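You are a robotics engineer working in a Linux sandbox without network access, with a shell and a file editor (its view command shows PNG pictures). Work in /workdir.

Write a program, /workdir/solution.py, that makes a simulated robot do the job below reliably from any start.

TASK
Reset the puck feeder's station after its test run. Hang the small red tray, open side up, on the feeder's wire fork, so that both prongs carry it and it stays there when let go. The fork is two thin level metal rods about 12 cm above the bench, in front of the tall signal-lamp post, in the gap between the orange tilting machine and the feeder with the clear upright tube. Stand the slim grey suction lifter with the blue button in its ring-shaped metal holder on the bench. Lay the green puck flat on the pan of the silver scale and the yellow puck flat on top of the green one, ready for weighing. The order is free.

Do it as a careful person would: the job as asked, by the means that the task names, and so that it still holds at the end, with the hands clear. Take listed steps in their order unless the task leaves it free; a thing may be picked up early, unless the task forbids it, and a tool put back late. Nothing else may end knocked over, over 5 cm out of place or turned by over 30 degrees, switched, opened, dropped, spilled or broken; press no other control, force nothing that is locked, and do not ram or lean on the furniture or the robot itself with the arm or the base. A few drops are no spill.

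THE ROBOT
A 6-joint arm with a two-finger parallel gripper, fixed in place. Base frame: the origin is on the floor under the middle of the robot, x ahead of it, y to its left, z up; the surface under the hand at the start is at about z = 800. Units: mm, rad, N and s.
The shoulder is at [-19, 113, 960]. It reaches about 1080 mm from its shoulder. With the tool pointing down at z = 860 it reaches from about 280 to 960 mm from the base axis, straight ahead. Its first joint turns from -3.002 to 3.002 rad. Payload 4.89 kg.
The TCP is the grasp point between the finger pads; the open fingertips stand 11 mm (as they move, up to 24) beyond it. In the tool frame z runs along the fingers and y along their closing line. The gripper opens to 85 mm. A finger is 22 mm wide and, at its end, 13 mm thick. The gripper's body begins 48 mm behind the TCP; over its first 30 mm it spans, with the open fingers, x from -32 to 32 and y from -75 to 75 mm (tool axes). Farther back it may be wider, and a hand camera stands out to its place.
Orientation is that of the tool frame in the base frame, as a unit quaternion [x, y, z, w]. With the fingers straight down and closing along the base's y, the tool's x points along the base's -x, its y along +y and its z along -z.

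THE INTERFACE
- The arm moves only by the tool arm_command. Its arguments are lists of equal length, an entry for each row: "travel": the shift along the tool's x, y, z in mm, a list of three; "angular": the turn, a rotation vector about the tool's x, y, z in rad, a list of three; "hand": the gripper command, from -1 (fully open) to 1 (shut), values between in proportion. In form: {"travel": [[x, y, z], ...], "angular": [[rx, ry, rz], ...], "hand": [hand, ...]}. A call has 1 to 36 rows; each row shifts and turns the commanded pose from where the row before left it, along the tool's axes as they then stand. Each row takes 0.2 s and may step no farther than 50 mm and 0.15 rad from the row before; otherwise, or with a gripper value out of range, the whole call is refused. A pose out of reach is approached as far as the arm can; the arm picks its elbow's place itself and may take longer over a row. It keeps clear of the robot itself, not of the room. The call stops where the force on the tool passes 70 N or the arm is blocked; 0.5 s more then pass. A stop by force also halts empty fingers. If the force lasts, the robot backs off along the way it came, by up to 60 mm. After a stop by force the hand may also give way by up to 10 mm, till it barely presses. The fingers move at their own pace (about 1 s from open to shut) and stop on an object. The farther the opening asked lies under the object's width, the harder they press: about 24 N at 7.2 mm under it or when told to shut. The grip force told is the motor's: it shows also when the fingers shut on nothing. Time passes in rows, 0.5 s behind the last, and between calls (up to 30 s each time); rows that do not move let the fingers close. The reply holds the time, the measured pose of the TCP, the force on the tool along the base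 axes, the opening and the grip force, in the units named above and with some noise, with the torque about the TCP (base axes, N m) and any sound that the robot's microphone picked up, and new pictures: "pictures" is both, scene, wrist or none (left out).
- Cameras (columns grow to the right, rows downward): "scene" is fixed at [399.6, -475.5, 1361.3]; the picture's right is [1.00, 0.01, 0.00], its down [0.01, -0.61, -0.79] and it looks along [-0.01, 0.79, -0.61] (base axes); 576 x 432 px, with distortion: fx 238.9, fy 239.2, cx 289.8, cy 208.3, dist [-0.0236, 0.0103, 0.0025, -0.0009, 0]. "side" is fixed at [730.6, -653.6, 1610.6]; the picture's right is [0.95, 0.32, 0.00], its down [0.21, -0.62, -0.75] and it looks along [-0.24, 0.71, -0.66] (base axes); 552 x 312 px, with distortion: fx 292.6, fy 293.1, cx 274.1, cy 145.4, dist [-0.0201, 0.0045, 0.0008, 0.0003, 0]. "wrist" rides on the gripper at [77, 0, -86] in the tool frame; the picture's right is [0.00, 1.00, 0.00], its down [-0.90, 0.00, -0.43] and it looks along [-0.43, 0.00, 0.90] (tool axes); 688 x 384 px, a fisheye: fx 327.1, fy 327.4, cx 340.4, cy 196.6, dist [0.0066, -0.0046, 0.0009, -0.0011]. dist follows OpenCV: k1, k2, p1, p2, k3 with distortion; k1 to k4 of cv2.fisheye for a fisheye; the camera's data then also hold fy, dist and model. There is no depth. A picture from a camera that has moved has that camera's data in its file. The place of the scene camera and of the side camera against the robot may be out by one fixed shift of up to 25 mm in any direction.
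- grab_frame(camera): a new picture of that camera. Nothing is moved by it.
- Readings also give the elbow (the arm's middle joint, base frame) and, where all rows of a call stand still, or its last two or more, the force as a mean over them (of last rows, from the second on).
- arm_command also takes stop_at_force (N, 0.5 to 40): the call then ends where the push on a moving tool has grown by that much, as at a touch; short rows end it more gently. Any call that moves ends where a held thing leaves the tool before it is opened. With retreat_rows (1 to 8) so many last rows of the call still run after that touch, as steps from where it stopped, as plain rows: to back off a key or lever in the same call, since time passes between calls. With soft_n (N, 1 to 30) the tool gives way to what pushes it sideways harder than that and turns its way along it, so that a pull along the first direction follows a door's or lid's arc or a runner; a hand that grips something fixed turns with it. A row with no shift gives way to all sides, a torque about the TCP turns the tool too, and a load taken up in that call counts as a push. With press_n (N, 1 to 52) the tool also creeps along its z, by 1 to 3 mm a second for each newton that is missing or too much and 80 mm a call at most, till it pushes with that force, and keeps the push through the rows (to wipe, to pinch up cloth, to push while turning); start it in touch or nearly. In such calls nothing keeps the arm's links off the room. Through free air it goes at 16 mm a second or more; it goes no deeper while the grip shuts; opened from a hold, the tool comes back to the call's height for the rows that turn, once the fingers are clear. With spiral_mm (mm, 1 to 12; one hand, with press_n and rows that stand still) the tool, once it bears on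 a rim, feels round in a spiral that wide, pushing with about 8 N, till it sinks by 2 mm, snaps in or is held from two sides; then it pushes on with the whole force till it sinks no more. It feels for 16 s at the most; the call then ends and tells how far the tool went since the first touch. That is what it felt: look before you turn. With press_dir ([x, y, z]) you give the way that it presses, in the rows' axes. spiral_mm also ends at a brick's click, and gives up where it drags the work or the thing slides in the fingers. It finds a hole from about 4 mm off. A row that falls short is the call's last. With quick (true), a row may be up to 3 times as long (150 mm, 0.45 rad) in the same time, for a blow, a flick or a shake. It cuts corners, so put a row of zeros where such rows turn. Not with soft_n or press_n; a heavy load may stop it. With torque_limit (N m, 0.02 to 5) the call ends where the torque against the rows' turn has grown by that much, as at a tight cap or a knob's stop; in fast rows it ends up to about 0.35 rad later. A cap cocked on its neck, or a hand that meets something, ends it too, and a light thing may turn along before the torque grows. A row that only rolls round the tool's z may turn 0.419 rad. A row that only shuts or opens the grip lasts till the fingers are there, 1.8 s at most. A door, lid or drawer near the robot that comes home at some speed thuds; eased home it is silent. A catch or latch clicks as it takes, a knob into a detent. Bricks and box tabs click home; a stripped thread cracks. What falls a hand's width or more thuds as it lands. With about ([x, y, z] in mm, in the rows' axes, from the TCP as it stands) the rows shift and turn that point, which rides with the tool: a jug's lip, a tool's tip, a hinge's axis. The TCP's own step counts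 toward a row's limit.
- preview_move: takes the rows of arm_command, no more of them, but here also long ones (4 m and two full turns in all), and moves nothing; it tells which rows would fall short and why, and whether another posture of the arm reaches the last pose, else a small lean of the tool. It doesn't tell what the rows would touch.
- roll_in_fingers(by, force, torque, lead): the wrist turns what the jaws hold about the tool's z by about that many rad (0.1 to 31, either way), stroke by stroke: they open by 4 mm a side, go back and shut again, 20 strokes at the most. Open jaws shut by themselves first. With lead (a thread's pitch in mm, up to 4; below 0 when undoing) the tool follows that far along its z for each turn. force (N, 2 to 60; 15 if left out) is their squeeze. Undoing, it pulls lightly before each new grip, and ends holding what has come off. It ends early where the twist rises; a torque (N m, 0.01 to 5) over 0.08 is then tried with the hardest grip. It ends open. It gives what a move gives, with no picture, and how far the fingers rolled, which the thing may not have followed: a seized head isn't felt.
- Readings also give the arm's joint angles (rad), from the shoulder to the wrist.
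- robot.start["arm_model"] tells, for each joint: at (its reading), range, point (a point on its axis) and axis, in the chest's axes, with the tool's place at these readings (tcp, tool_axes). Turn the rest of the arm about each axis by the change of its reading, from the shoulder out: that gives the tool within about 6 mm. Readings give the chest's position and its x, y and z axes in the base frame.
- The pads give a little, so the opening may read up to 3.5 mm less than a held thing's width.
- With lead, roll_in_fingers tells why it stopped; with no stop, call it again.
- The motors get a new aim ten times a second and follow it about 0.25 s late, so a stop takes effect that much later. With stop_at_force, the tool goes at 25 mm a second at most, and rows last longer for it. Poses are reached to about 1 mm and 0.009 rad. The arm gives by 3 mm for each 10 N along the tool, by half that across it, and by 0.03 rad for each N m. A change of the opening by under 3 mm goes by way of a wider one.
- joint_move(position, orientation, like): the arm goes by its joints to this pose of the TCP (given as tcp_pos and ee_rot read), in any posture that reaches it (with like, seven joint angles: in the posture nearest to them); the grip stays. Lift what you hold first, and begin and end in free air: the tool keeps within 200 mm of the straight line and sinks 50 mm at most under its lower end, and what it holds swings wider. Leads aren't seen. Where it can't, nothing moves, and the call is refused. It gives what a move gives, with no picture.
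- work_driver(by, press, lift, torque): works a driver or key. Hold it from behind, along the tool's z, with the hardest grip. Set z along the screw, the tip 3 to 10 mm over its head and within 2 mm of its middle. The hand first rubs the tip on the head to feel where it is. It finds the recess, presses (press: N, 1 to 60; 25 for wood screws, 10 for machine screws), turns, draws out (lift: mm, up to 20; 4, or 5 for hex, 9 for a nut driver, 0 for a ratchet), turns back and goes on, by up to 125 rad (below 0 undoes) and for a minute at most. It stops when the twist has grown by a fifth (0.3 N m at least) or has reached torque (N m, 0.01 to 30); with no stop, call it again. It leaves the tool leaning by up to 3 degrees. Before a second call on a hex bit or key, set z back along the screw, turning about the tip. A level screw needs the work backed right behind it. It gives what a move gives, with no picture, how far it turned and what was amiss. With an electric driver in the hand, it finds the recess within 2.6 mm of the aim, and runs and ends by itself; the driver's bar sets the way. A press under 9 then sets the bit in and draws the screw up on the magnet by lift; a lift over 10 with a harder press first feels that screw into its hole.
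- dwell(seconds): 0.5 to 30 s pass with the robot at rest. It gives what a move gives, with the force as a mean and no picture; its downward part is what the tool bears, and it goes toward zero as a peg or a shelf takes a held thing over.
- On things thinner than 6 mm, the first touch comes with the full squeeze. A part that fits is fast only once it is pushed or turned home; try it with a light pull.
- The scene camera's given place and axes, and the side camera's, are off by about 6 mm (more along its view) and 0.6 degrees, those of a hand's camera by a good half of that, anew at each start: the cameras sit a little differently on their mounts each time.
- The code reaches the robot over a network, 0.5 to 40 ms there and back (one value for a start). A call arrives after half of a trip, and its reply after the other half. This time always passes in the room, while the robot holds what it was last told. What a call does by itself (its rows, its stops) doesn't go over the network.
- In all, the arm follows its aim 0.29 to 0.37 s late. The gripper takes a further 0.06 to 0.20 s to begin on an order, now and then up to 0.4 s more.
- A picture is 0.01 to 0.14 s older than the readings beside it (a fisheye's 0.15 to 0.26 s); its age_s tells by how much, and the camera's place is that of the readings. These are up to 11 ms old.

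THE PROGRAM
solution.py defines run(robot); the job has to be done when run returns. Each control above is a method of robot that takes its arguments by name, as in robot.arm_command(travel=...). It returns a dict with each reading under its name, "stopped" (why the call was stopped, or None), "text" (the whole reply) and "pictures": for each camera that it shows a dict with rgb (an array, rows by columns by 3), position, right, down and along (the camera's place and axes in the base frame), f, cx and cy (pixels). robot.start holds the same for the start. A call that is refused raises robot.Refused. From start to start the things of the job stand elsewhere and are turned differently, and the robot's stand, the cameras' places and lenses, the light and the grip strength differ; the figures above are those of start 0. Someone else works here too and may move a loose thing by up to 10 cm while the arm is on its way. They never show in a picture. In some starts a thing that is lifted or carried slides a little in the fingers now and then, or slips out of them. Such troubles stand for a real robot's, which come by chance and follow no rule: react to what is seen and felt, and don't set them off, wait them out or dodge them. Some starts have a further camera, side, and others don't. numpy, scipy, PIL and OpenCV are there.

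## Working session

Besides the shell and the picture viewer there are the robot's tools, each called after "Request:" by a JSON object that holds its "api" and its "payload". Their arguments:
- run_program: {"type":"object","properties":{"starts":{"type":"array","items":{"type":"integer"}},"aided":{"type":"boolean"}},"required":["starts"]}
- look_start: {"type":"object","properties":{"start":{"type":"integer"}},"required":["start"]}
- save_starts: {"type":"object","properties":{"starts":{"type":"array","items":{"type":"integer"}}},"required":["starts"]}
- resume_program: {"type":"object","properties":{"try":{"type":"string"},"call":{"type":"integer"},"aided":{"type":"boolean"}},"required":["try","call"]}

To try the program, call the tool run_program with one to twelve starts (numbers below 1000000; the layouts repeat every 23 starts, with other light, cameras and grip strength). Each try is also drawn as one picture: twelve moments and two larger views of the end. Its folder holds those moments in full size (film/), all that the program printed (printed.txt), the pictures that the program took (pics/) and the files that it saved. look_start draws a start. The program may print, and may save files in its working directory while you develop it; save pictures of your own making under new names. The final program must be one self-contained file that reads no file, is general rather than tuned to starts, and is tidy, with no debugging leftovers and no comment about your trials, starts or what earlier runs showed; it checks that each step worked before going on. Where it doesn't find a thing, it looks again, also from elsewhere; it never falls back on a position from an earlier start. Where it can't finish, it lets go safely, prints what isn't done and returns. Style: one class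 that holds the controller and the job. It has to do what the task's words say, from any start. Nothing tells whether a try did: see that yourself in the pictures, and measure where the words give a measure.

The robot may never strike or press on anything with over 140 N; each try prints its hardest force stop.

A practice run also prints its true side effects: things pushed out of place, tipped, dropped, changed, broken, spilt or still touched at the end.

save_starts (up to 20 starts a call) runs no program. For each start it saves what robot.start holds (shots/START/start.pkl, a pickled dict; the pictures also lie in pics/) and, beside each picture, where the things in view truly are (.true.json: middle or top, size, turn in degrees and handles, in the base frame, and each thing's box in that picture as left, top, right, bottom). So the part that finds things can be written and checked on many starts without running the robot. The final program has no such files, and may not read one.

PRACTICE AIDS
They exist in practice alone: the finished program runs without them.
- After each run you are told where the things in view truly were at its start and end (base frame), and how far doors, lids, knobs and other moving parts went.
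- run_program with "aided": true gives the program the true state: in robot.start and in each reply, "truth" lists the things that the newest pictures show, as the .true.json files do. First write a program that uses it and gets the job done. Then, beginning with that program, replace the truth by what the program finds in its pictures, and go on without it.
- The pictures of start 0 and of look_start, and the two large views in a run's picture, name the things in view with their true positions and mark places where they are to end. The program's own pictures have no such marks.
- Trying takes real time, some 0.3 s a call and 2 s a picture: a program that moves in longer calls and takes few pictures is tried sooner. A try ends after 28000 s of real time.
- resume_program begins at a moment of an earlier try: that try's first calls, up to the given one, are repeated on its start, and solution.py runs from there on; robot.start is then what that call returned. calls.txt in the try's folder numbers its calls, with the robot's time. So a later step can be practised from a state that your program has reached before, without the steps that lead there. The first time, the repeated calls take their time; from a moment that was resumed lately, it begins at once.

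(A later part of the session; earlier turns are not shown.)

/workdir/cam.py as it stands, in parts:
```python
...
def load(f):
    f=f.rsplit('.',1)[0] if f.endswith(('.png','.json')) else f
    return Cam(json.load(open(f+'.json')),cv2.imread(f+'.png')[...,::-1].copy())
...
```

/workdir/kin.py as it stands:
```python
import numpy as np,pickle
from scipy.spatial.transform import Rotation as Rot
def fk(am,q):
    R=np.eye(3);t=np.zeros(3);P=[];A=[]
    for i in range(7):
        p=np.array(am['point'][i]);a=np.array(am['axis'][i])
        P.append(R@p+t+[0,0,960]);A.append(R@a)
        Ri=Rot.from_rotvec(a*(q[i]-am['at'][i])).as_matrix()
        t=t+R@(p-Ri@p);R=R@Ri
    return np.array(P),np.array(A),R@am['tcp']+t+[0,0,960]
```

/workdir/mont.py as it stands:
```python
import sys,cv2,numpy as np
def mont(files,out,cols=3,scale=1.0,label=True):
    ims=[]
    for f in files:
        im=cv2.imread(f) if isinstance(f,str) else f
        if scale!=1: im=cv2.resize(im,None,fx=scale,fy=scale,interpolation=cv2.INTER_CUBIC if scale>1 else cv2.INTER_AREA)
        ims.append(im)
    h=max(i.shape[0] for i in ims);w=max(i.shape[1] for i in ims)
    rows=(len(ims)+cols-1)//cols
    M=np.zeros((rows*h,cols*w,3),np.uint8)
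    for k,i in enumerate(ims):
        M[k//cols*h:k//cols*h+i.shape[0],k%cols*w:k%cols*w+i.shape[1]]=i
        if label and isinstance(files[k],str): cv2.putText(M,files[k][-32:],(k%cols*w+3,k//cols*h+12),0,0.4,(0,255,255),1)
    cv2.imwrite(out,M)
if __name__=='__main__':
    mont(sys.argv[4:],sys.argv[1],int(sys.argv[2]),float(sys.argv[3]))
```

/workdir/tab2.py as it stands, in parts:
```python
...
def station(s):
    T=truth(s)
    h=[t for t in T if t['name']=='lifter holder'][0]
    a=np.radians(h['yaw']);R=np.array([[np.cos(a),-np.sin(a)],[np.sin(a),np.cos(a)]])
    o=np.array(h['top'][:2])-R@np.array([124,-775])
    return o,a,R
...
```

View /tmp/m.png

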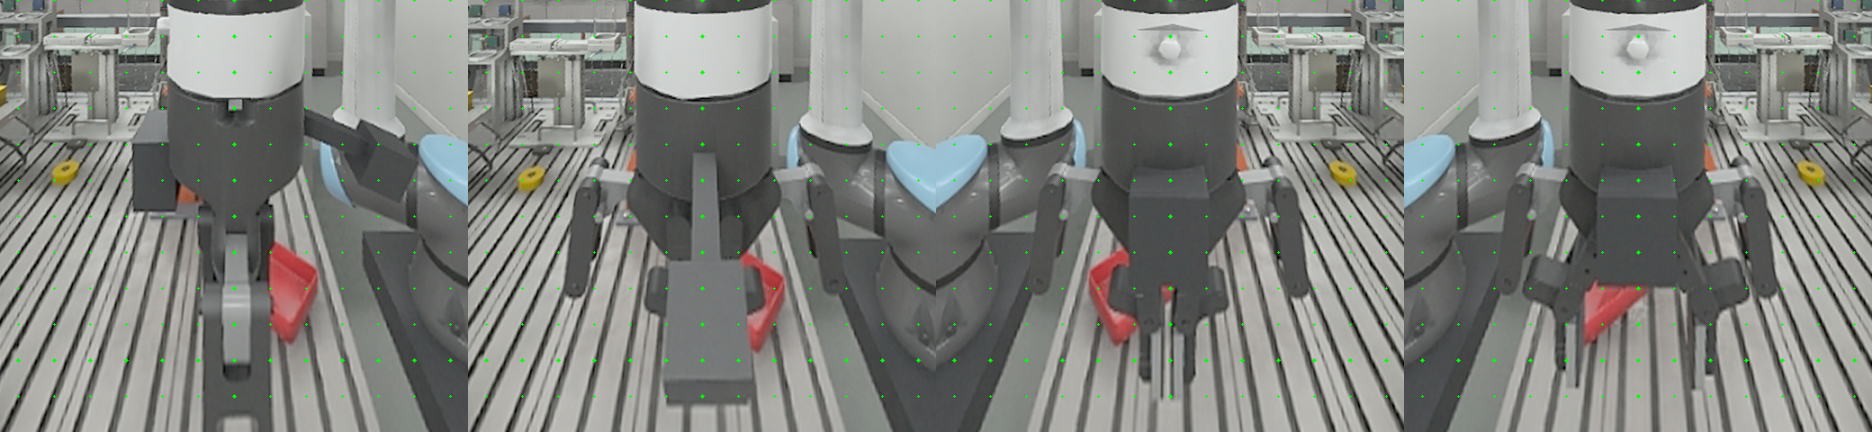

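```bash
cd /workdir
mkdir -p src; cat > src/a_geometry.py <<'E'
"""Reset the puck feeder's station: lifter into its holder, pucks onto the scale, tray onto the fork.

Lengths are in mm and angles in rad.  A tool pose is (x, y, z, heading, lean): the fingers close
along a level line, and their tips lean from straight down toward the heading, away from the hand
camera.  The pose of a thing is a 4 x 4 matrix with its origin in the middle of its underside.
The station's own frame has its origin under the fork, x away from the robot and y along the
bench's slots toward the fence; where that frame lies is found anew in the pictures.
"""
import itertools
from types import SimpleNamespace

import cv2
import numpy as np
from scipy.optimize import least_squares
from scipy.spatial.transform import Rotation

DEG = np.pi / 180
BENCH = 800.0
FULLY_OPEN = 85.0
CAMERA_AT = np.array([77.0, 0.0, -86.0])
SIGHT_ANGLE = 17 * DEG  # from the tool's z to a line of sight that passes clear of the fingers


# ---------------------------------------------------------------- geometry

def unit(vector):
    return vector / np.maximum(np.linalg.norm(vector, axis=-1, keepdims=True), 1e-9)


def wrap(angle):
    return (angle + np.pi) % (2 * np.pi) - np.pi


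def frame(position=(0, 0, 0), turn=(0, 0, 0)):
    """The 4 x 4 pose with this position and rotation vector."""
    matrix = np.eye(4)
    matrix[:3, :3] = Rotation.from_rotvec(np.array(turn, float)).as_matrix()
    matrix[:3, 3] = position
    return matrix


def apply(matrix, points):
    return np.asarray(points, float) @ matrix[:3, :3].T + matrix[:3, 3]


def heading_of(matrix, column=0):
    return np.arctan2(matrix[1, column], matrix[0, column])


def slant_of(matrix):
    """The angle between a thing's own z and the vertical."""
    return np.arccos(np.clip(matrix[2, 2], -1, 1))


def tool_axes(poses):
    """The rotation matrices of tool poses."""
    poses = np.asarray(poses, float)
    ch, sh, cl, sl = np.cos(poses[..., 3]), np.sin(poses[..., 3]), np.cos(poses[..., 4]), np.sin(poses[..., 4])
    rows = [[-ch * cl, -sh, ch * sl], [-sh * cl, ch, sh * sl], [-sl, 0 * sl, -cl]]
    return np.stack([np.stack(row, -1) for row in rows], -2)


def tool_frame(pose):
    matrix = frame(pose[:3])
    matrix[:3, :3] = tool_axes(pose)
    return matrix


def shifted(pose, back=0.0, up=0.0):
    """Tool poses drawn back along the fingers and raised."""
    result = np.array(pose, float)
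    result[..., :3] += np.array([0, 0, up]) - back * tool_axes(pose)[..., 2]
    return result


def interpolate(corners, step, turn_step):
    """Tool poses along a polyline, in steps no longer than those given."""
    poses = [corners[0]]
    for a, b in zip(corners, corners[1:]):
        count = max(np.linalg.norm(b[:3] - a[:3]) / step, np.linalg.norm(b[3:] - a[3:]) / turn_step, 1)
        poses += list(np.linspace(a, b, int(np.ceil(count)) + 1)[1:])
    return np.array(poses)


def prism(place, size, radius=0.0):
    """A solid about the middle of `place` whose edges along z are rounded."""
    return place, np.array(size, float) / 2, radius


def block(x, y, z, radius=0.0):
    """An upright solid between these bounds."""
    return prism(frame(np.mean([x, y, z], 1)), np.ptp([x, y, z], 1), radius)


def distance_to(solid, points):
    place, half, radius = solid
    local = np.abs((points - place[:3, 3]) @ place[:3, :3]) - half
    x, y, z = local[..., 0] + radius, local[..., 1] + radius, local[..., 2]
    flat = np.hypot(np.maximum(x, 0), np.maximum(y, 0)) + np.minimum(np.maximum(x, y), 0) - radius
    return np.hypot(np.maximum(flat, 0), np.maximum(z, 0)) + np.minimum(np.maximum(flat, z), 0)


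def outline(size, radius, heights):
    """Points round a rounded rectangle, or a circle, at each of these heights."""
    angle = (np.arange(48) + 0.5) * np.pi / 24
    ring = np.c_[np.cos(angle), np.sin(angle)]
    ring = radius * ring + np.sign(ring) * (np.array(size) / 2 - radius)
    return np.array([[x, y, z] for z in heights for x, y in ring])


def circle(radius, *heights):
    return outline((2 * radius, 2 * radius), radius, heights)


def finger_reach(opening):
    """How far the fingertips stand beyond the TCP."""
    return np.sqrt(57 ** 2 - (opening / 2 - 6) ** 2) - 33


def hand_balls(opening):
    """Balls (x, y, z, radius) that cover the hand, in the tool frame; the fingers come first."""
    half, tip = opening / 2, finger_reach(opening)
    balls = [(x, s * (half + 6.5), tip - z, 7) for s in (-1, 1) for x in (-5, 5) for z in (7, 19, 31)]
    for s in (-1, 1):
        balls += [(0, s * (half + 16), tip - 57, 16), (0, s * (half / 2 + 18), -55, 19), (0, s * 20, -80, 21),
                  (0, s * 70, -42, 8), (0, s * 66, -66, 8), (0, s * 62, -95, 9)]
        balls += [(-53, s * 15, z, 2) for z in (-89, -110, -130)]
    balls += [(0, 0, z, 39) for z in (-115, -145, -175, -205, -235, -262)]
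    return np.array(balls + [(84, 0, -100, 21), (55, 0, -120, 10)], float)


FINGER_BALLS = 12


# ---------------------------------------------------------------- the station and its things

CRADLE = frame((-137, -136, 1057), (0, 41 * DEG, 0))
FIXTURES = {
    "cradle": prism(CRADLE, (167, 314, 60)),
    "cradle flange": prism(CRADLE @ frame((0, -79, 38)), (72, 72, 18), 36),
    "cradle gearbox": prism(frame((-137, -328, 1057), (90 * DEG, 0, 0)), (102, 102, 72), 51),
    "cradle motor": block((-203, -118), (-368, -300), (850, 1090), 15),
    "cradle upright": block((-222, -50), (-330, -295), (800, 930)),
    "cradle neck": block((-190, -90), (-330, -295), (930, 1060)),
    "cradle frame": block((-222, -50), (-330, 60), (800, 845)),
    "cradle foot": block((-233, -38), (-352, 75), (800, 814)),
    "feeder head": block((39, 340), (-40, 40), (1033, 1078)),
    "feeder sensor": block((76, 125), (-60, -40), (1025, 1055)),
    "feeder tube": block((43, 113), (-35, 35), (1078, 1260), 35),
    "feeder column": block((132, 245), (-48, 48), (800, 1035)),
    "feeder foot": block((72, 292), (-98, 98), (800, 814)),
    "feeder handle": block((130, 230), (-137, -60), (800, 848)),
    "lamp post": block((-5, 40), (82, 125), (800, 1800)),
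    "fence": block((-400, 1000), (150, 200), (800, 1250)),
    "rack": block((335, 700), (-150, 100), (800, 1150)),
    "pocket table": block((266, 620), (-540, -230), (970, 990)),
    "pocket table load": block((280, 620), (-520, -245), (990, 1030)),
    "pocket table foot": block((292, 620), (-515, -225), (800, 970)),
    "pendant": block((224, 480), (-797, -688), (800, 1015)),
    "pendant foot": block((282, 430), (-740, -648), (800, 900)),
    "holder": block((101, 147), (-798, -748), (800, 867), 15),
    "holder foot": block((102, 146), (-764, -720), (800, 809)),
}
LOOSE_THINGS_BOUND = block((-400, 330), (-1000, -150), (800, 945))
WORK_AREA = (-400, 340), (-1090, -40)

HOLDER_AT = np.array([124.0, -775.0, BENCH])
HOLDER_BORE, HOLDER_RIM = 18.0, 66.0
SEAT_HEIGHT = 8.0  # of the lifter's suction cup above the bench when the holder carries it
PRONG_X, PRONG_TOP, PRONG_TIP_Y, PRONG_TIP_RISE = 29.0, 925.0, -68.0, 5.0

PUCK_RADIUS, PUCK_HEIGHT = 27.0, 20.0
TRAY_SIZE, TRAY_WALL = (120.0, 90.0, 35.0), 2.8
LIFTER_RADIUS, LIFTER_SHOULDER, LIFTER_TOP = 15.2, 33.0, 133.0
SCALE_SIZE, PAN_OFFSET = (170.0, 220.0, 18.0), 18.0

SIZES = {  # overall size and the radius of the upright edges
    "lifter": ((31, 31, LIFTER_TOP), 15.5),
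    "green puck": ((54, 54, PUCK_HEIGHT), PUCK_RADIUS),
    "yellow puck": ((54, 54, PUCK_HEIGHT), PUCK_RADIUS),
    "tray": (TRAY_SIZE, 7.0),
    "scale": (SCALE_SIZE, 15.0),
    "block tray": ((200, 140, 25), 8.0),
}
E
cat > src/b_vision.py <<'E'


# ---------------------------------------------------------------- pictures

HUES = {  # middle and half range of the hue in degrees, least saturation
    "red": (354, 11, 0.45), "orange": (17, 11, 0.5), "yellow": (45, 13, 0.5),
    "green": (135, 32, 0.35), "blue": (208, 22, 0.4),
}


def project(shot, points):
    """The pixels at which the hand's fisheye shows these points."""
    local = (np.asarray(points, float) - shot.camera[:3, 3]) @ shot.camera[:3, :3]
    across = np.hypot(local[..., 0], local[..., 1]) + 1e-9
    angle = np.arctan2(across, local[..., 2])
    bent = angle * np.polyval([*shot.dist[::-1], 1], np.minimum(angle, 1.3) ** 2)
    return local[..., :2] * (bent / across)[..., None] * shot.focal + shot.centre


def local_rays(shot, pixels):
    """The directions of pixels in the camera's own axes."""
    flat = (np.asarray(pixels, float) - shot.centre) / shot.focal
    bent = angle = np.linalg.norm(flat, axis=-1, keepdims=True) + 1e-9
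    for _ in range(4):
        angle = bent / np.polyval([*shot.dist[::-1], 1], angle ** 2)
    return np.concatenate([flat / bent * np.sin(angle), np.cos(angle)], -1)


def sample(image, pixels):
    """The image's values at these pixels, and zero outside it."""
    pixels = np.asarray(pixels, np.float32)
    grid = pixels.reshape(-1, pixels.shape[-2], 2)
    return cv2.remap(image, grid, None, cv2.INTER_LINEAR).reshape(pixels.shape[:-1])


def clear_view(shot):
    """1 where the picture shows the room, 0 on the hand and outside the lens's circle."""
    mask = np.zeros(shot.rgb.shape[:2], np.uint8)
    cv2.circle(mask, tuple(int(c) for c in shot.centre), int(1.06 * shot.focal[0]), 1, -1)
    half, tip = shot.opening / 2, finger_reach(shot.opening)
    parts = [((-11, 11), (half, half + 9), (tip - 38, tip)),
             ((-14, 14), (half + 1, half + 15), (tip - 46, tip - 24)),
             ((-20, 20), (half + 1, half + 33), (tip - 72, tip - 44)),
             ((-20, 20), (2, half + 10), (-90, tip - 62)),
             ((-7, 7), (60, 79), (-95, -35))]
    for side, bounds in itertools.product((-1, 1), parts):
        corners = np.array(list(itertools.product(*bounds))) * (1, side, 1)
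        pixels = project(shot, apply(shot.tool, corners))
        cv2.fillConvexPoly(mask, cv2.convexHull(np.round(pixels).astype(np.int32)), 0)
    return cv2.erode(mask, np.ones((9, 9), np.uint8), borderValue=0).astype(np.float32)


def white_level(shots):
    """The colour of the bright grey bench, to take out exposure and colour cast."""
    pixels = np.concatenate([shot.rgb[shot.clear > 0][::7] for shot in shots]).astype(np.float32)
    top = pixels.max(1)
    return np.median(pixels[(top > np.median(top)) & (top < 245) & (np.ptp(pixels, axis=1) < 0.3 * top)], axis=0)


def layer(shot, kind):
    """How much each pixel looks like a colour of HUES, 'bright' or 'dark'."""
    if kind not in shot.layers:
        rgb = shot.rgb.astype(np.float32) / shot.white
        if kind == "bright":
            image = rgb.mean(2)
        elif kind == "dark":
            image = np.clip(1 - rgb[..., 0], 0, 1)
        else:
            hue, saturation, value = cv2.split(cv2.cvtColor(cv2.GaussianBlur(rgb, (0, 0), 0.6), cv2.COLOR_RGB2HSV))
            middle, span, least = HUES[kind]
            off = np.abs((hue - middle + 180) % 360 - 180)
            core = ((off < span) & (saturation > least) & (value > 0.17)).astype(np.uint8)
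            core = cv2.morphologyEx(core, cv2.MORPH_OPEN, np.ones((2, 2), np.uint8), anchor=(0, 0)) if False else core
            chroma = saturation * value * (off < span + 12)
            near = cv2.dilate(chroma * core, np.ones((5, 5), np.uint8))
            image = np.clip(chroma / np.maximum(near, 0.1), 0, 1) * (near > 0)
        shot.layers[kind] = image.astype(np.float32)
    return shot.layers[kind]


def mean_over(shots, kind, points):
    """A layer's mean over the pictures that show these points, and how many do."""
    total = count = 0
    for shot in shots:
        pixels = project(shot, points)
        seen = sample(shot.clear, pixels)
        total, count = total + seen * sample(layer(shot, kind), pixels), count + seen
    return total / np.maximum(count, 0.5), count


def plane(place, x, y, z, step):
    """A level grid of points in the frame `place`: rows along its y, columns along its x."""
    gx, gy = np.meshgrid(np.arange(x[0], x[1] + 1e-6, step), np.arange(y[0], y[1] + 1e-6, step))
    return apply(place, np.stack([gx, gy, np.full_like(gx, z)], -1))


def slot_heading(shots):
    """The direction across the bench's slots, away from the robot."""
    angles, weights = [], []
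    for shot in shots:
        grid = plane(frame(shot.camera[:3, 3] * (1, 1, 0)), (-350, 350), (-350, 350), BENCH, 2.0)
        pixels = project(shot, grid)
        image = cv2.GaussianBlur(sample(layer(shot, "bright"), pixels), (0, 0), 1.0)
        seen = cv2.erode(sample(shot.clear, pixels), np.ones((9, 9), np.uint8)) > 0.9
        slope = cv2.Scharr(image, -1, 1, 0) + 1j * cv2.Scharr(image, -1, 0, 1)
        doubled = cv2.blur((slope ** 2).real, (9, 9)) + 1j * cv2.blur((slope ** 2).imag, (9, 9))
        angles.append(np.angle(doubled[seen]))
        weights.append(np.sqrt(np.abs(doubled[seen])))
    angles, weights = np.concatenate(angles), np.concatenate(weights)
    counts, edges = np.histogram(angles, 90, (-np.pi, np.pi), weights=weights)
    best = edges[counts.argmax()] + np.pi / 90
    for width in (6 * DEG, 4 * DEG, 3 * DEG, 3 * DEG):
        off = wrap(angles - best)
        best += np.average(off, weights=weights * np.exp(-(off / width) ** 2))
    return wrap(best) / 2


def mount_error(shots):
    """How the hand camera truly sits against its given place, from features seen in several pictures."""
    sift = cv2.SIFT_create(contrastThreshold=0.015, enable_precise_upscale=True)
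    features = []
    for shot in shots:
        grey = np.clip(150 * layer(shot, "bright"), 0, 255).astype(np.uint8)
        keys, codes = sift.detectAndCompute(grey, cv2.erode(shot.clear, np.ones((9, 9))).astype(np.uint8))
        features.append((local_rays(shot, [key.pt for key in keys]), np.sqrt(codes / codes.sum(1, keepdims=True))))
    places = np.array([shot.given for shot in shots])
    matches = []
    for (i, (rays_i, codes_i)), (j, (rays_j, codes_j)) in itertools.combinations(enumerate(features), 2):
        unlike = 1 - codes_i @ codes_j.T
        partner, (best, second) = unlike.argmin(1), np.partition(unlike, 1, axis=1)[:, :2].T
        u, v = rays_i @ places[i, :3, :3].T, rays_j[partner] @ places[j, :3, :3].T
        base, normal = places[j, :3, 3] - places[i, :3, 3], np.cross(u, v)
        spread = np.linalg.norm(normal, axis=1) + 1e-9
        ranges = np.array([(np.cross(base, w) * normal).sum(1) / spread ** 2 for w in (v, u)])
        good = ((unlike.argmin(0)[partner] == np.arange(len(u))) & (best < 0.7 * second) & (spread > 0.08)
                & (ranges.min(0) > 100) & (ranges.max(0) < 900) & (np.abs(normal @ base) < 20 * spread)
                & (places[i, 2, 3] + ranges[0] * u[:, 2] > BENCH - 20))
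        matches += [(i, j, *rays_i[k], *rays_j[partner[k]], np.hypot(*ranges[:, k])) for k in np.flatnonzero(good)]
    if len(matches) < 40:
        return np.eye(4)
    matches = np.array(matches)
    first, second = matches[:, :2].astype(int).T

    def misses(error):
        true = places @ frame(error[:3], error[3:])
        u = np.einsum("nij,nj->ni", true[first, :3, :3], matches[:, 2:5])
        v = np.einsum("nij,nj->ni", true[second, :3, :3], matches[:, 5:8])
        gap = ((true[second, :3, 3] - true[first, :3, 3]) * unit(np.cross(u, v))).sum(1)
        return np.r_[gap / matches[:, 8] / 0.001, error[:3] / 4, error[3:] / 0.007]

    error = np.zeros(6)
    for scale in (5, 2, 1):
        error = least_squares(misses, error, loss="cauchy", f_scale=scale, x_scale=[1] * 3 + [0.003] * 3).x
    return frame(error[:3], error[3:])
E
cat > src/c_control.py <<'E'


# ---------------------------------------------------------------- the controller and the job

class StationReset:
    """Finds the station with the hand camera, plans clear moves among its fixtures and does the job.

    A step that goes wrong raises RuntimeError; the job loop then lets go, looks again and retries.
    """

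    def __init__(self, robot):
        self.robot = robot
        self.station = None   # the station's frame in the base frame
        self.things = {}      # name: pose, of the loose things where they were last seen
        self.held = None      # name of the thing in the hand
        self.in_hand = None   # its pose in the tool frame
        self.mount = np.eye(4)
        self.white = None
        self.command = -1.0
        self.pose = np.zeros(5)
        self.read(robot.start)
        self.measure_arm(robot.start)

    # ------------------------------------------------------------ the arm

    def read(self, reply):
        self.reply = reply
        self.opening = float(reply["width"])
        self.tool = frame(reply["tcp_pos"], Rotation.from_quat(reply["ee_rot"]).as_rotvec())
        heading = heading_of(self.tool, 1) - np.pi / 2
        forward = self.tool[0, 2] * np.cos(heading) + self.tool[1, 2] * np.sin(heading)
        joints = reply["joint angles"]
        nearby = joints[0] - joints[-1]
        self.pose = np.r_[reply["tcp_pos"], nearby + wrap(heading - nearby), np.arctan2(forward, -self.tool[2, 2])]
        return reply

    def measure_arm(self, start):
        model = start["arm_model"]
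        points, axes = np.array(model["point"]), np.array(model["axis"])
        side = axes[1]

        def span(a, b):
            return np.linalg.norm(np.cross(points[b] - points[a], side))

        wrist = points[5] + axes[5] * ((points[6] - points[5]) @ axes[5])
        self.arm = SimpleNamespace(
            base=points[0] + start["chest position"], limits=np.array(model["range"])[[0, 1, 3, 4, 6]],
            offsets=(points[[1, 3, 5]] - points[0]) @ side, upper=span(1, 3), fore=span(3, 4),
            link=np.linalg.norm(wrist - points[5]), hand=np.linalg.norm(model["tcp"] - wrist))

    def posture(self, poses):
        """For tool poses: whether the arm takes each with ease, and balls that cover the arm there."""
        arm, axes = self.arm, tool_axes(poses)
        wrist = poses[:, :3] - arm.hand * axes[..., 2] - arm.base
        radius = np.hypot(wrist[:, 0], wrist[:, 1])
        swing = np.arctan2(wrist[:, 1], wrist[:, 0]) - np.arcsin(np.minimum(arm.offsets[2] / radius, 1))
        out, up = np.c_[np.cos(swing), np.sin(swing), 0 * swing], np.array([0, 0, 1.0])
        side = np.cross(up, out)
        link = np.cross(axes[..., 2], side)
        bend = np.linalg.norm(link, axis=1)
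        link = unit(link)
        knee = wrist - arm.link * link
        ahead, above = (knee * out).sum(1), knee[:, 2]
        cosine = (ahead ** 2 + above ** 2 - arm.upper ** 2 - arm.fore ** 2) / (2 * arm.upper * arm.fore)
        elbow = np.arccos(np.clip(cosine, -1, 1))
        shoulder = np.arctan2(ahead, above) - np.arctan2(arm.fore * np.sin(elbow), arm.upper + arm.fore * np.cos(elbow))
        pitch = shoulder + elbow + np.pi / 2 - np.arctan2((link * out).sum(1), link[:, 2])
        roll = np.arctan2((link * axes[..., 1]).sum(1), -(link * axes[..., 0]).sum(1))
        roll = swing - poses[:, 3] + wrap(roll - swing + poses[:, 3])
        joints = np.c_[swing, shoulder, elbow, pitch, roll]
        easy = (((joints > arm.limits[:, 0] + 0.12) & (joints < arm.limits[:, 1] - 0.12)).all(1)
                & (elbow > 0.25) & (bend > 0.3) & (ahead > 120))
        bent = arm.upper * (np.sin(shoulder)[:, None] * out + np.cos(shoulder)[:, None] * up)
        fore_end = knee + (arm.offsets[1] - arm.offsets[2]) * side
        tubes = [(wrist, knee - 35 * link, 4, 41), (knee, fore_end - 35 * side, 4, 41),
                 (fore_end, bent + arm.offsets[1] * side, 10, 45)]
        centres = np.concatenate([np.linspace(a, b, count, axis=1) for a, b, count, _ in tubes], 1) + arm.base
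        return easy, centres, np.concatenate([[radius] * count for _, _, count, radius in tubes])

    def obstacles(self, skip):
        solids = [prism(frame(self.arm.base - (0, 0, 100)), (400, 400, 340), 200)]
        if self.station is not None:
            fixed = [solid for name, solid in FIXTURES.items() if name not in skip]
            if not self.things:
                fixed.append(LOOSE_THINGS_BOUND)
            solids += [(self.station @ place, half, radius) for place, half, radius in fixed]
        for name, place in self.things.items():
            if name not in skip and name != self.held:
                size, radius = SIZES[name]
                solids.append(prism(place @ frame((0, 0, size[2] / 2)), size, radius))
        return solids

    def clearance(self, poses, opening=None, skip=(), load=True):
        """The least room round the arm, the hand and its load at each pose; negative where it can't be."""
        poses = np.atleast_2d(poses)
        balls = hand_balls(self.opening if opening is None else opening)
        own = len(balls)
        if self.held and load:
            size, radius = SIZES[self.held]
            points = outline(size[:2], radius, np.linspace(0, size[2], 2 + int(size[2] / 30)))[::4]
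            balls = np.r_[balls, np.c_[apply(self.in_hand, points), np.zeros(len(points))]]
        easy, arm_centres, arm_radii = self.posture(poses)
        centres = np.einsum("nij,kj->nki", tool_axes(poses), balls[:, :3]) + poses[:, None, :3]
        room = (centres[:, FINGER_BALLS:own, 2] - balls[FINGER_BALLS:own, 3]).min(1) - BENCH
        own_base, *solids = self.obstacles(skip)
        room = np.minimum(room, (distance_to(own_base, centres) - balls[:, 3]).min(1))
        centres, radii = np.concatenate([centres, arm_centres], 1), np.r_[balls[:, 3], arm_radii]
        for solid in solids:
            room = np.minimum(room, (distance_to(solid, centres) - radii).min(1))
        return np.where(easy, room, -100.0)

    def send(self, corners, step=35.0, touch=None):
        """Move through tool poses in straight lines; True if a touch ended the move."""
        poses = interpolate([self.pose, *corners], step, 0.11)[1:]
        options = {"stop_at_force": touch} if touch else {}
        for first in range(0, len(poses), 36):
            frames = [self.tool] + [tool_frame(pose) for pose in poses[first:first + 36]]
            rows = [np.linalg.inv(a) @ b for a, b in zip(frames, frames[1:])]
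            reply = self.read(self.robot.arm_command(
                travel=[row[:3, 3].tolist() for row in rows],
                angular=[Rotation.from_matrix(row[:3, :3]).as_rotvec().tolist() for row in rows],
                hand=[self.command] * len(rows), **options))
            if touch and "as much as was asked" in (reply["stopped"] or ""):
                return True
            if reply["stopped"]:
                raise RuntimeError(f"a move was cut short ({reply['stopped']})")
        if np.linalg.norm(self.pose[:3] - poses[-1, :3]) > 10:
            raise RuntimeError("the arm fell short of its aim")
        return False

    def trim(self, pose, tolerance=0.8):
        """Take out what is left of the pose error."""
        for _ in range(4):
            error = pose - self.pose
            if np.linalg.norm(error[:3]) < tolerance and np.abs(error[3:]).max() < 0.006:
                break
            self.send([pose])

    def travel(self, goal, skip=()):
        """Go to a pose by the shortest of several routes that keeps well clear of everything."""
        start, routes = self.pose, []
        if self.station is None:
            return self.send([goal])
        hubs = [apply(self.station, (x, y, 0))[:2] for x, y in ((60, -480), (-60, -600), (80, -620))]
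        lowest = max(start[2], goal[2])
        routes.append([start, goal])
        for height in [lowest] + [z for z in (900, 960, 1030, 1100, 1180, 1270) if z > lowest + 20]:
            a, b = np.r_[start[:2], height, start[3:]], np.r_[goal[:2], height, goal[3:]]
            routes.append([start, a, b, goal])
            for hub in hubs:
                turn = [np.r_[hub, height, start[3:]], np.r_[hub, height, goal[3:]]]
                routes += [[start, a, *turn, b, goal], [start, *turn, goal]]
        routes.sort(key=lambda route: np.linalg.norm(np.diff(route, axis=0) * (1, 1, 1, 150, 150), axis=1).sum())
        ends = np.clip(self.clearance([start, goal], skip=skip), -100, 25) - 2
        best, best_lack = None, 8.0
        for route in routes:
            poses = interpolate(route, 15, 0.08)
            gone = np.linalg.norm((poses[:, None] - [start, goal]) * (1, 1, 1, 150, 150), axis=2)
            wanted = np.minimum((ends + 0.15 * gone).min(1), 25)
            lack = (wanted - self.clearance(poses, skip=skip)).max()
            if lack < best_lack:
                best, best_lack = route, lack
            if lack <= 0:
                break
        if best is None:
            raise RuntimeError("no clear way for the arm")
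        self.send(best[1:], step=25.0 if self.held else 40.0)

    def set_opening(self, opening):
        self.command = float(np.clip(1 - 2 * opening / FULLY_OPEN, -1, 1))
        self.read(self.robot.arm_command(travel=[[0, 0, 0]], angular=[[0, 0, 0]], hand=[self.command]))

    # ------------------------------------------------------------ looking

    def snap(self):
        """A picture of the hand camera, with the arm at rest."""
        self.read(self.robot.dwell(seconds=0.5))
        picture = self.robot.grab_frame(camera="wrist")["pictures"]["wrist"]
        axes = np.array([picture["right"], picture["down"], picture["along"]]).T
        given = frame(picture["position"], Rotation.from_matrix(axes).as_rotvec())
        shot = SimpleNamespace(
            rgb=np.asarray(picture["rgb"]), given=given, camera=given @ self.mount, tool=self.tool,
            opening=self.opening, focal=np.array([picture["f"], picture.get("fy", picture["f"])]),
            centre=np.array([picture["cx"], picture["cy"]]), dist=np.asarray(picture.get("dist", [0.0]), float),
            white=self.white, layers={})
        shot.clear = clear_view(shot)
        return shot

    def look_at(self, point, distance, heading=None, slant=10 * DEG):
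        """Picture a point from about this distance, heading and slant, or the nearest that has room."""
        heading = self.pose[3] if heading is None else heading
        turn, tip, stretch = np.reshape(np.meshgrid(
            np.arange(-24, 25) * 15 * DEG, np.arange(-2, 4) * 10 * DEG, (1.0, 1.25, 1.6)), (3, -1))
        poses = np.zeros((len(turn), 5))
        poses[:, 3], poses[:, 4] = heading + turn, slant + tip - SIGHT_ANGLE
        sight = distance * stretch[:, None] * (-np.sin(SIGHT_ANGLE), 0, np.cos(SIGHT_ANGLE))
        poses[:, :3] = point - np.einsum("nij,nj->ni", tool_axes(poses), CAMERA_AT + sight)
        cost = np.abs(wrap(turn)) + 2.5 * np.abs(tip) + 2 * stretch + 0.01 * np.abs(poses[:, 3] - self.pose[3])
        usable = self.clearance(poses) > 25
        if not usable.any():
            raise RuntimeError("no room to look from")
        self.travel(poses[np.where(usable, cost, np.inf).argmin()])
        return self.snap()

    def at(self, x, y, z=BENCH):
        """A point of the station's frame in the base frame."""
        return apply(self.station, (x, y, z))

    def find_station(self):
        """Look round from high up; the slots give the station's heading, the orange cradle its rough place."""
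        self.send([np.r_[self.pose[:2], max(self.pose[2], 1260), self.pose[3:]]])
        shots = []
        for fan in ((-45, -12, 21, 54), (87, 70, 38, 5, -28, -62, -90)):
            swing = np.arctan2(self.pose[1], self.pose[0])
            for angle in sorted(np.array(fan) * DEG, reverse=bool(swing > 0)):
                place = self.arm.base[:2] + 470 * np.array([np.cos(angle), np.sin(angle)])
                self.send([np.r_[place, 1290, angle, -5 * DEG]], step=45.0)
                shots.append(self.snap())
            self.white = white_level(shots)
            for shot in shots:
                shot.white, shot.layers = self.white, {}
            facing = frame(turn=(0, 0, slot_heading(shots)))
            grid = plane(facing, (0, 1100), (-700, 1100), CRADLE[2, 3], 8.0)
            orange, views = mean_over(shots, "orange", grid)
            body = np.where(views > 1.5, orange ** 2, 0).astype(np.float32)
            match = cv2.blur(body, (13, 37)) - 0.5 * cv2.blur(body, (25, 49))
            if match.max() > 0.25:
                middle = grid.reshape(-1, 3)[match.argmax()]
                self.station = frame(middle - apply(facing, CRADLE[:3, 3])) @ facing
                return shots
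        raise RuntimeError("the station was not found")

    def survey(self):
        """Pictures of the whole work area, from many sides."""
        views = [(-150, -470, 420, 80, 15), (130, -330, 420, 40, 25), (140, -560, 400, -50, 10),
                 (124, -775, 330, 5, 42), (124, -775, 330, -100, 5), (-250, -700, 400, -75, 15),
                 (-250, -660, 400, 20, 0)]
        facing = heading_of(self.station)
        return [self.look_at(self.at(x, y), distance, facing + heading * DEG, slant * DEG)
                for x, y, distance, heading, slant in views]
E
cat > dev/t1.py <<'E'


def run(robot):
    import pickle,time
    j=StationReset(robot)
    t0=time.process_time()
    q=robot.start['joint angles']
    A=j.find_station(); B=j.survey()
    print('station',np.round(j.station[:2,3]),np.degrees(heading_of(j.station)),'cpu',time.process_time()-t0)
    F=[]
    a=heading_of(j.station)
    for x,y,z,h,l in((60,-330,1050,90,35),(75,-170,1000,110,35),(30,-140,1000,90,38)):
        j.travel(np.r_[j.at(x,y,z),a+h*DEG,l*DEG]); F.append(j.snap())
    for s in A+B+F: s.layers={}
    pickle.dump((A,B,F,j.station),open('survey.pkl','wb'))
E
cat src/a_geometry.py src/b_vision.py src/c_control.py dev/t1.py > solution.py
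python3 - <<'E'
import pickle,numpy as np
from solution import *
from kin import fk
class R: pass
r=R();r.start=pickle.load(open('shots/0/start.pkl','rb'))
j=StationReset(r);print(j.arm,j.pose)
j.station=frame((611,505,0));j.things={'scale':frame((345,-263,800))}
for p in ([48,-60,966,90,38],[42,-60,960,90,38],[45,-43.2,977,90,30],[51,-34.2,977,90,35],[47,-40,966,93,38]):
    pose=np.r_[j.at(*p[:3]),np.radians(p[3:])]
    print(p,j.clearance(pose,3),[ (k,round(float(j.clearance(pose,3,skip=set(FIXTURES)-{k})[0]),1)) for k in('cradle','cradle flange','feeder head','feeder sensor')])
print(np.round(j.posture(np.array([np.r_[j.at(48,-60,966),np.radians([90,38])]]))[1][0][[0,3,8,17]]-[611,505,0]))
print(np.round(fk(r.start['arm_model'],[0.257, 0.527, 0.0, 1.552, 2.276, 0.93, -1.253])[0][3:]-[611,505,0]))
E
```

```text
namespace(base=array([ 59.9,   0. , 960.1]), limits=array([[-2.96706,  2.96706],
       [-1.65806,  1.95477],
       [ 0.03491,  2.86234],
       [-1.15192,  4.76475],
       [-3.05433,  3.05433]]), offsets=array([138.05744,   6.96656, 133.94822]), upper=np.float64(424.95887365215754), fore=np.float64(391.938666100999), link=np.float64(99.9573984873967), hand=np.float64(242.11001171382614)) [3.54400000e+02 3.68400000e+02 1.22080000e+03 2.22044605e-16
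 1.22464680e-16]
[48, -60, 966, 90, 38] [4.84879804] [('cradle', 21.8), ('cradle flange', 4.8), ('feeder head', 31.0), ('feeder sensor', 19.4)]
[42, -60, 960, 90, 38] [-3.70565186] [('cradle', 13.3), ('cradle flange', -3.7), ('feeder head', 31.0), ('feeder sensor', 22.3)]
[45, -43.2, 977, 90, 30] [-2.73075392] [('cradle', 23.5), ('cradle flange', 28.3), ('feeder head', 1.1), ('feeder sensor', -2.7)]
[51, -34.2, 977, 90, 35] [-10.01279911] [('cradle', 29.8), ('cradle flange', 21.0), ('feeder head', 0.9), ('feeder sensor', -10.0)]
[47, -40, 966, 93, 38] [2.95974306] [('cradle', 28.5), ('cradle flange', 11.5), ('feeder head', 10.2), ('feeder sensor', 3.0)]
[[  48. -209. 1157.]
 [ -80. -243. 1130.]
 [ -15. -357. 1137.]
 [-346. -444. 1327.]]
[[-346. -444. 1327.]
 [ -15. -357. 1137.]
 [ -47. -234. 1137.]
 [  48. -147. 1078.]]
```

```bash
cd /workdir; ls; ls src dev runs; wc -l src/*.py dev/*.py; cat src/a_geometry.py
```

```text
cal.py
cal0.npy
cam.py
dev
grid.py
kin.py
mont.py
pics
runs
shots
solution.py
src
start0
tab.py
tab2.py
dev:
base.py
e1.py
e2.py
e3.py
e4.py
t1.py

runs:
002_start1
004_start0
005_start0
006_start11
007_start0

src:
a_geometry.py
b_vision.py
c_control.py
  184 src/a_geometry.py
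  154 src/b_vision.py
  240 src/c_control.py
   55 dev/base.py
   20 dev/e1.py
   29 dev/e2.py
   36 dev/e3.py
   31 dev/e4.py
   15 dev/t1.py
  764 total
"""Reset the puck feeder's station: lifter into its holder, pucks onto the scale, tray onto the fork.

Lengths are in mm and angles in rad.  A tool pose is (x, y, z, heading, lean): the fingers close
along a level line, and their tips lean from straight down toward the heading, away from the hand
camera.  The pose of a thing is a 4 x 4 matrix with its origin in the middle of its underside.
The station's own frame has its origin under the fork, x away from the robot and y along the
bench's slots toward the fence; where that frame lies is found anew in the pictures.
"""
import itertools
from types import SimpleNamespace

import cv2
import numpy as np
from scipy.optimize import least_squares
from scipy.spatial.transform import Rotation

DEG = np.pi / 180
BENCH = 800.0
FULLY_OPEN = 85.0
CAMERA_AT = np.array([77.0, 0.0, -86.0])
SIGHT_ANGLE = 17 * DEG  # from the tool's z to a line of sight that passes clear of the fingers


# ---------------------------------------------------------------- geometry

def unit(vector):
    return vector / np.maximum(np.linalg.norm(vector, axis=-1, keepdims=True), 1e-9)


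def wrap(angle):
    return (angle + np.pi) % (2 * np.pi) - np.pi


def frame(position=(0, 0, 0), turn=(0, 0, 0)):
    """The 4 x 4 pose with this position and rotation vector."""
    matrix = np.eye(4)
    matrix[:3, :3] = Rotation.from_rotvec(np.array(turn, float)).as_matrix()
    matrix[:3, 3] = position
    return matrix


def apply(matrix, points):
    return np.asarray(points, float) @ matrix[:3, :3].T + matrix[:3, 3]


def heading_of(matrix, column=0):
    return np.arctan2(matrix[1, column], matrix[0, column])


def slant_of(matrix):
    """The angle between a thing's own z and the vertical."""
    return np.arccos(np.clip(matrix[2, 2], -1, 1))


def tool_axes(poses):
    """The rotation matrices of tool poses."""
    poses = np.asarray(poses, float)
    ch, sh, cl, sl = np.cos(poses[..., 3]), np.sin(poses[..., 3]), np.cos(poses[..., 4]), np.sin(poses[..., 4])
    rows = [[-ch * cl, -sh, ch * sl], [-sh * cl, ch, sh * sl], [-sl, 0 * sl, -cl]]
    return np.stack([np.stack(row, -1) for row in rows], -2)


def tool_frame(pose):
    matrix = frame(pose[:3])
    matrix[:3, :3] = tool_axes(pose)
    return matrix


def shifted(pose, back=0.0, up=0.0):
    """Tool poses drawn back along the fingers and raised."""
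    result = np.array(pose, float)
    result[..., :3] += np.array([0, 0, up]) - back * tool_axes(pose)[..., 2]
    return result


def interpolate(corners, step, turn_step):
    """Tool poses along a polyline, in steps no longer than those given."""
    poses = [corners[0]]
    for a, b in zip(corners, corners[1:]):
        count = max(np.linalg.norm(b[:3] - a[:3]) / step, np.linalg.norm(b[3:] - a[3:]) / turn_step, 1)
        poses += list(np.linspace(a, b, int(np.ceil(count)) + 1)[1:])
    return np.array(poses)


def prism(place, size, radius=0.0):
    """A solid about the middle of `place` whose edges along z are rounded."""
    return place, np.array(size, float) / 2, radius


def block(x, y, z, radius=0.0):
    """An upright solid between these bounds."""
    return prism(frame(np.mean([x, y, z], 1)), np.ptp([x, y, z], 1), radius)


def distance_to(solid, points):
    place, half, radius = solid
    local = np.abs((points - place[:3, 3]) @ place[:3, :3]) - half
    x, y, z = local[..., 0] + radius, local[..., 1] + radius, local[..., 2]
    flat = np.hypot(np.maximum(x, 0), np.maximum(y, 0)) + np.minimum(np.maximum(x, y), 0) - radius
    return np.hypot(np.maximum(flat, 0), np.maximum(z, 0)) + np.minimum(np.maximum(flat, z), 0)


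def outline(size, radius, heights):
    """Points round a rounded rectangle, or a circle, at each of these heights."""
    angle = (np.arange(48) + 0.5) * np.pi / 24
    ring = np.c_[np.cos(angle), np.sin(angle)]
    ring = radius * ring + np.sign(ring) * (np.array(size) / 2 - radius)
    return np.array([[x, y, z] for z in heights for x, y in ring])


def circle(radius, *heights):
    return outline((2 * radius, 2 * radius), radius, heights)


def finger_reach(opening):
    """How far the fingertips stand beyond the TCP."""
    return np.sqrt(57 ** 2 - (opening / 2 - 6) ** 2) - 33


def hand_balls(opening):
    """Balls (x, y, z, radius) that cover the hand, in the tool frame; the fingers come first."""
    half, tip = opening / 2, finger_reach(opening)
    balls = [(x, s * (half + 6.5), tip - z, 7) for s in (-1, 1) for x in (-5, 5) for z in (7, 19, 31)]
    for s in (-1, 1):
        balls += [(0, s * (half + 16), tip - 57, 16), (0, s * (half / 2 + 18), -55, 19), (0, s * 20, -80, 21),
                  (0, s * 70, -42, 8), (0, s * 66, -66, 8), (0, s * 62, -95, 9)]
        balls += [(-53, s * 15, z, 2) for z in (-89, -110, -130)]
    balls += [(0, 0, z, 39) for z in (-115, -145, -175, -205, -235, -262)]
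    return np.array(balls + [(84, 0, -100, 21), (55, 0, -120, 10)], float)


FINGER_BALLS = 12


# ---------------------------------------------------------------- the station and its things

CRADLE = frame((-137, -136, 1057), (0, 41 * DEG, 0))
FIXTURES = {
    "cradle": prism(CRADLE, (167, 314, 60)),
    "cradle flange": prism(CRADLE @ frame((0, -79, 38)), (72, 72, 18), 36),
    "cradle gearbox": prism(frame((-137, -328, 1057), (90 * DEG, 0, 0)), (102, 102, 72), 51),
    "cradle motor": block((-203, -118), (-368, -300), (850, 1090), 15),
    "cradle upright": block((-222, -50), (-330, -295), (800, 930)),
    "cradle neck": block((-190, -90), (-330, -295), (930, 1060)),
    "cradle frame": block((-222, -50), (-330, 60), (800, 845)),
    "cradle foot": block((-233, -38), (-352, 75), (800, 814)),
    "feeder head": block((39, 340), (-40, 40), (1033, 1078)),
    "feeder sensor": block((76, 125), (-60, -40), (1025, 1055)),
    "feeder tube": block((43, 113), (-35, 35), (1078, 1260), 35),
    "feeder column": block((132, 245), (-48, 48), (800, 1035)),
    "feeder foot": block((72, 292), (-98, 98), (800, 814)),
    "feeder handle": block((130, 230), (-137, -60), (800, 848)),
    "lamp post": block((-5, 40), (82, 125), (800, 1800)),
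    "fence": block((-400, 1000), (150, 200), (800, 1250)),
    "rack": block((335, 700), (-150, 100), (800, 1150)),
    "pocket table": block((266, 620), (-540, -230), (970, 990)),
    "pocket table load": block((280, 620), (-520, -245), (990, 1030)),
    "pocket table foot": block((292, 620), (-515, -225), (800, 970)),
    "pendant": block((224, 480), (-797, -688), (800, 1015)),
    "pendant foot": block((282, 430), (-740, -648), (800, 900)),
    "holder": block((101, 147), (-798, -748), (800, 867), 15),
    "holder foot": block((102, 146), (-764, -720), (800, 809)),
}
LOOSE_THINGS_BOUND = block((-400, 330), (-1000, -150), (800, 945))
WORK_AREA = (-400, 340), (-1090, -40)

HOLDER_AT = np.array([124.0, -775.0, BENCH])
HOLDER_BORE, HOLDER_RIM = 18.0, 66.0
SEAT_HEIGHT = 8.0  # of the lifter's suction cup above the bench when the holder carries it
PRONG_X, PRONG_TOP, PRONG_TIP_Y, PRONG_TIP_RISE = 29.0, 925.0, -68.0, 5.0

PUCK_RADIUS, PUCK_HEIGHT = 27.0, 20.0
TRAY_SIZE, TRAY_WALL = (120.0, 90.0, 35.0), 2.8
LIFTER_RADIUS, LIFTER_SHOULDER, LIFTER_TOP = 15.2, 33.0, 133.0
SCALE_SIZE, PAN_OFFSET = (170.0, 220.0, 18.0), 18.0

SIZES = {  # overall size and the radius of the upright edges
    "lifter": ((31, 31, LIFTER_TOP), 15.5),
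    "green puck": ((54, 54, PUCK_HEIGHT), PUCK_RADIUS),
    "yellow puck": ((54, 54, PUCK_HEIGHT), PUCK_RADIUS),
    "tray": (TRAY_SIZE, 7.0),
    "scale": (SCALE_SIZE, 15.0),
    "block tray": ((200, 140, 25), 8.0),
}
```

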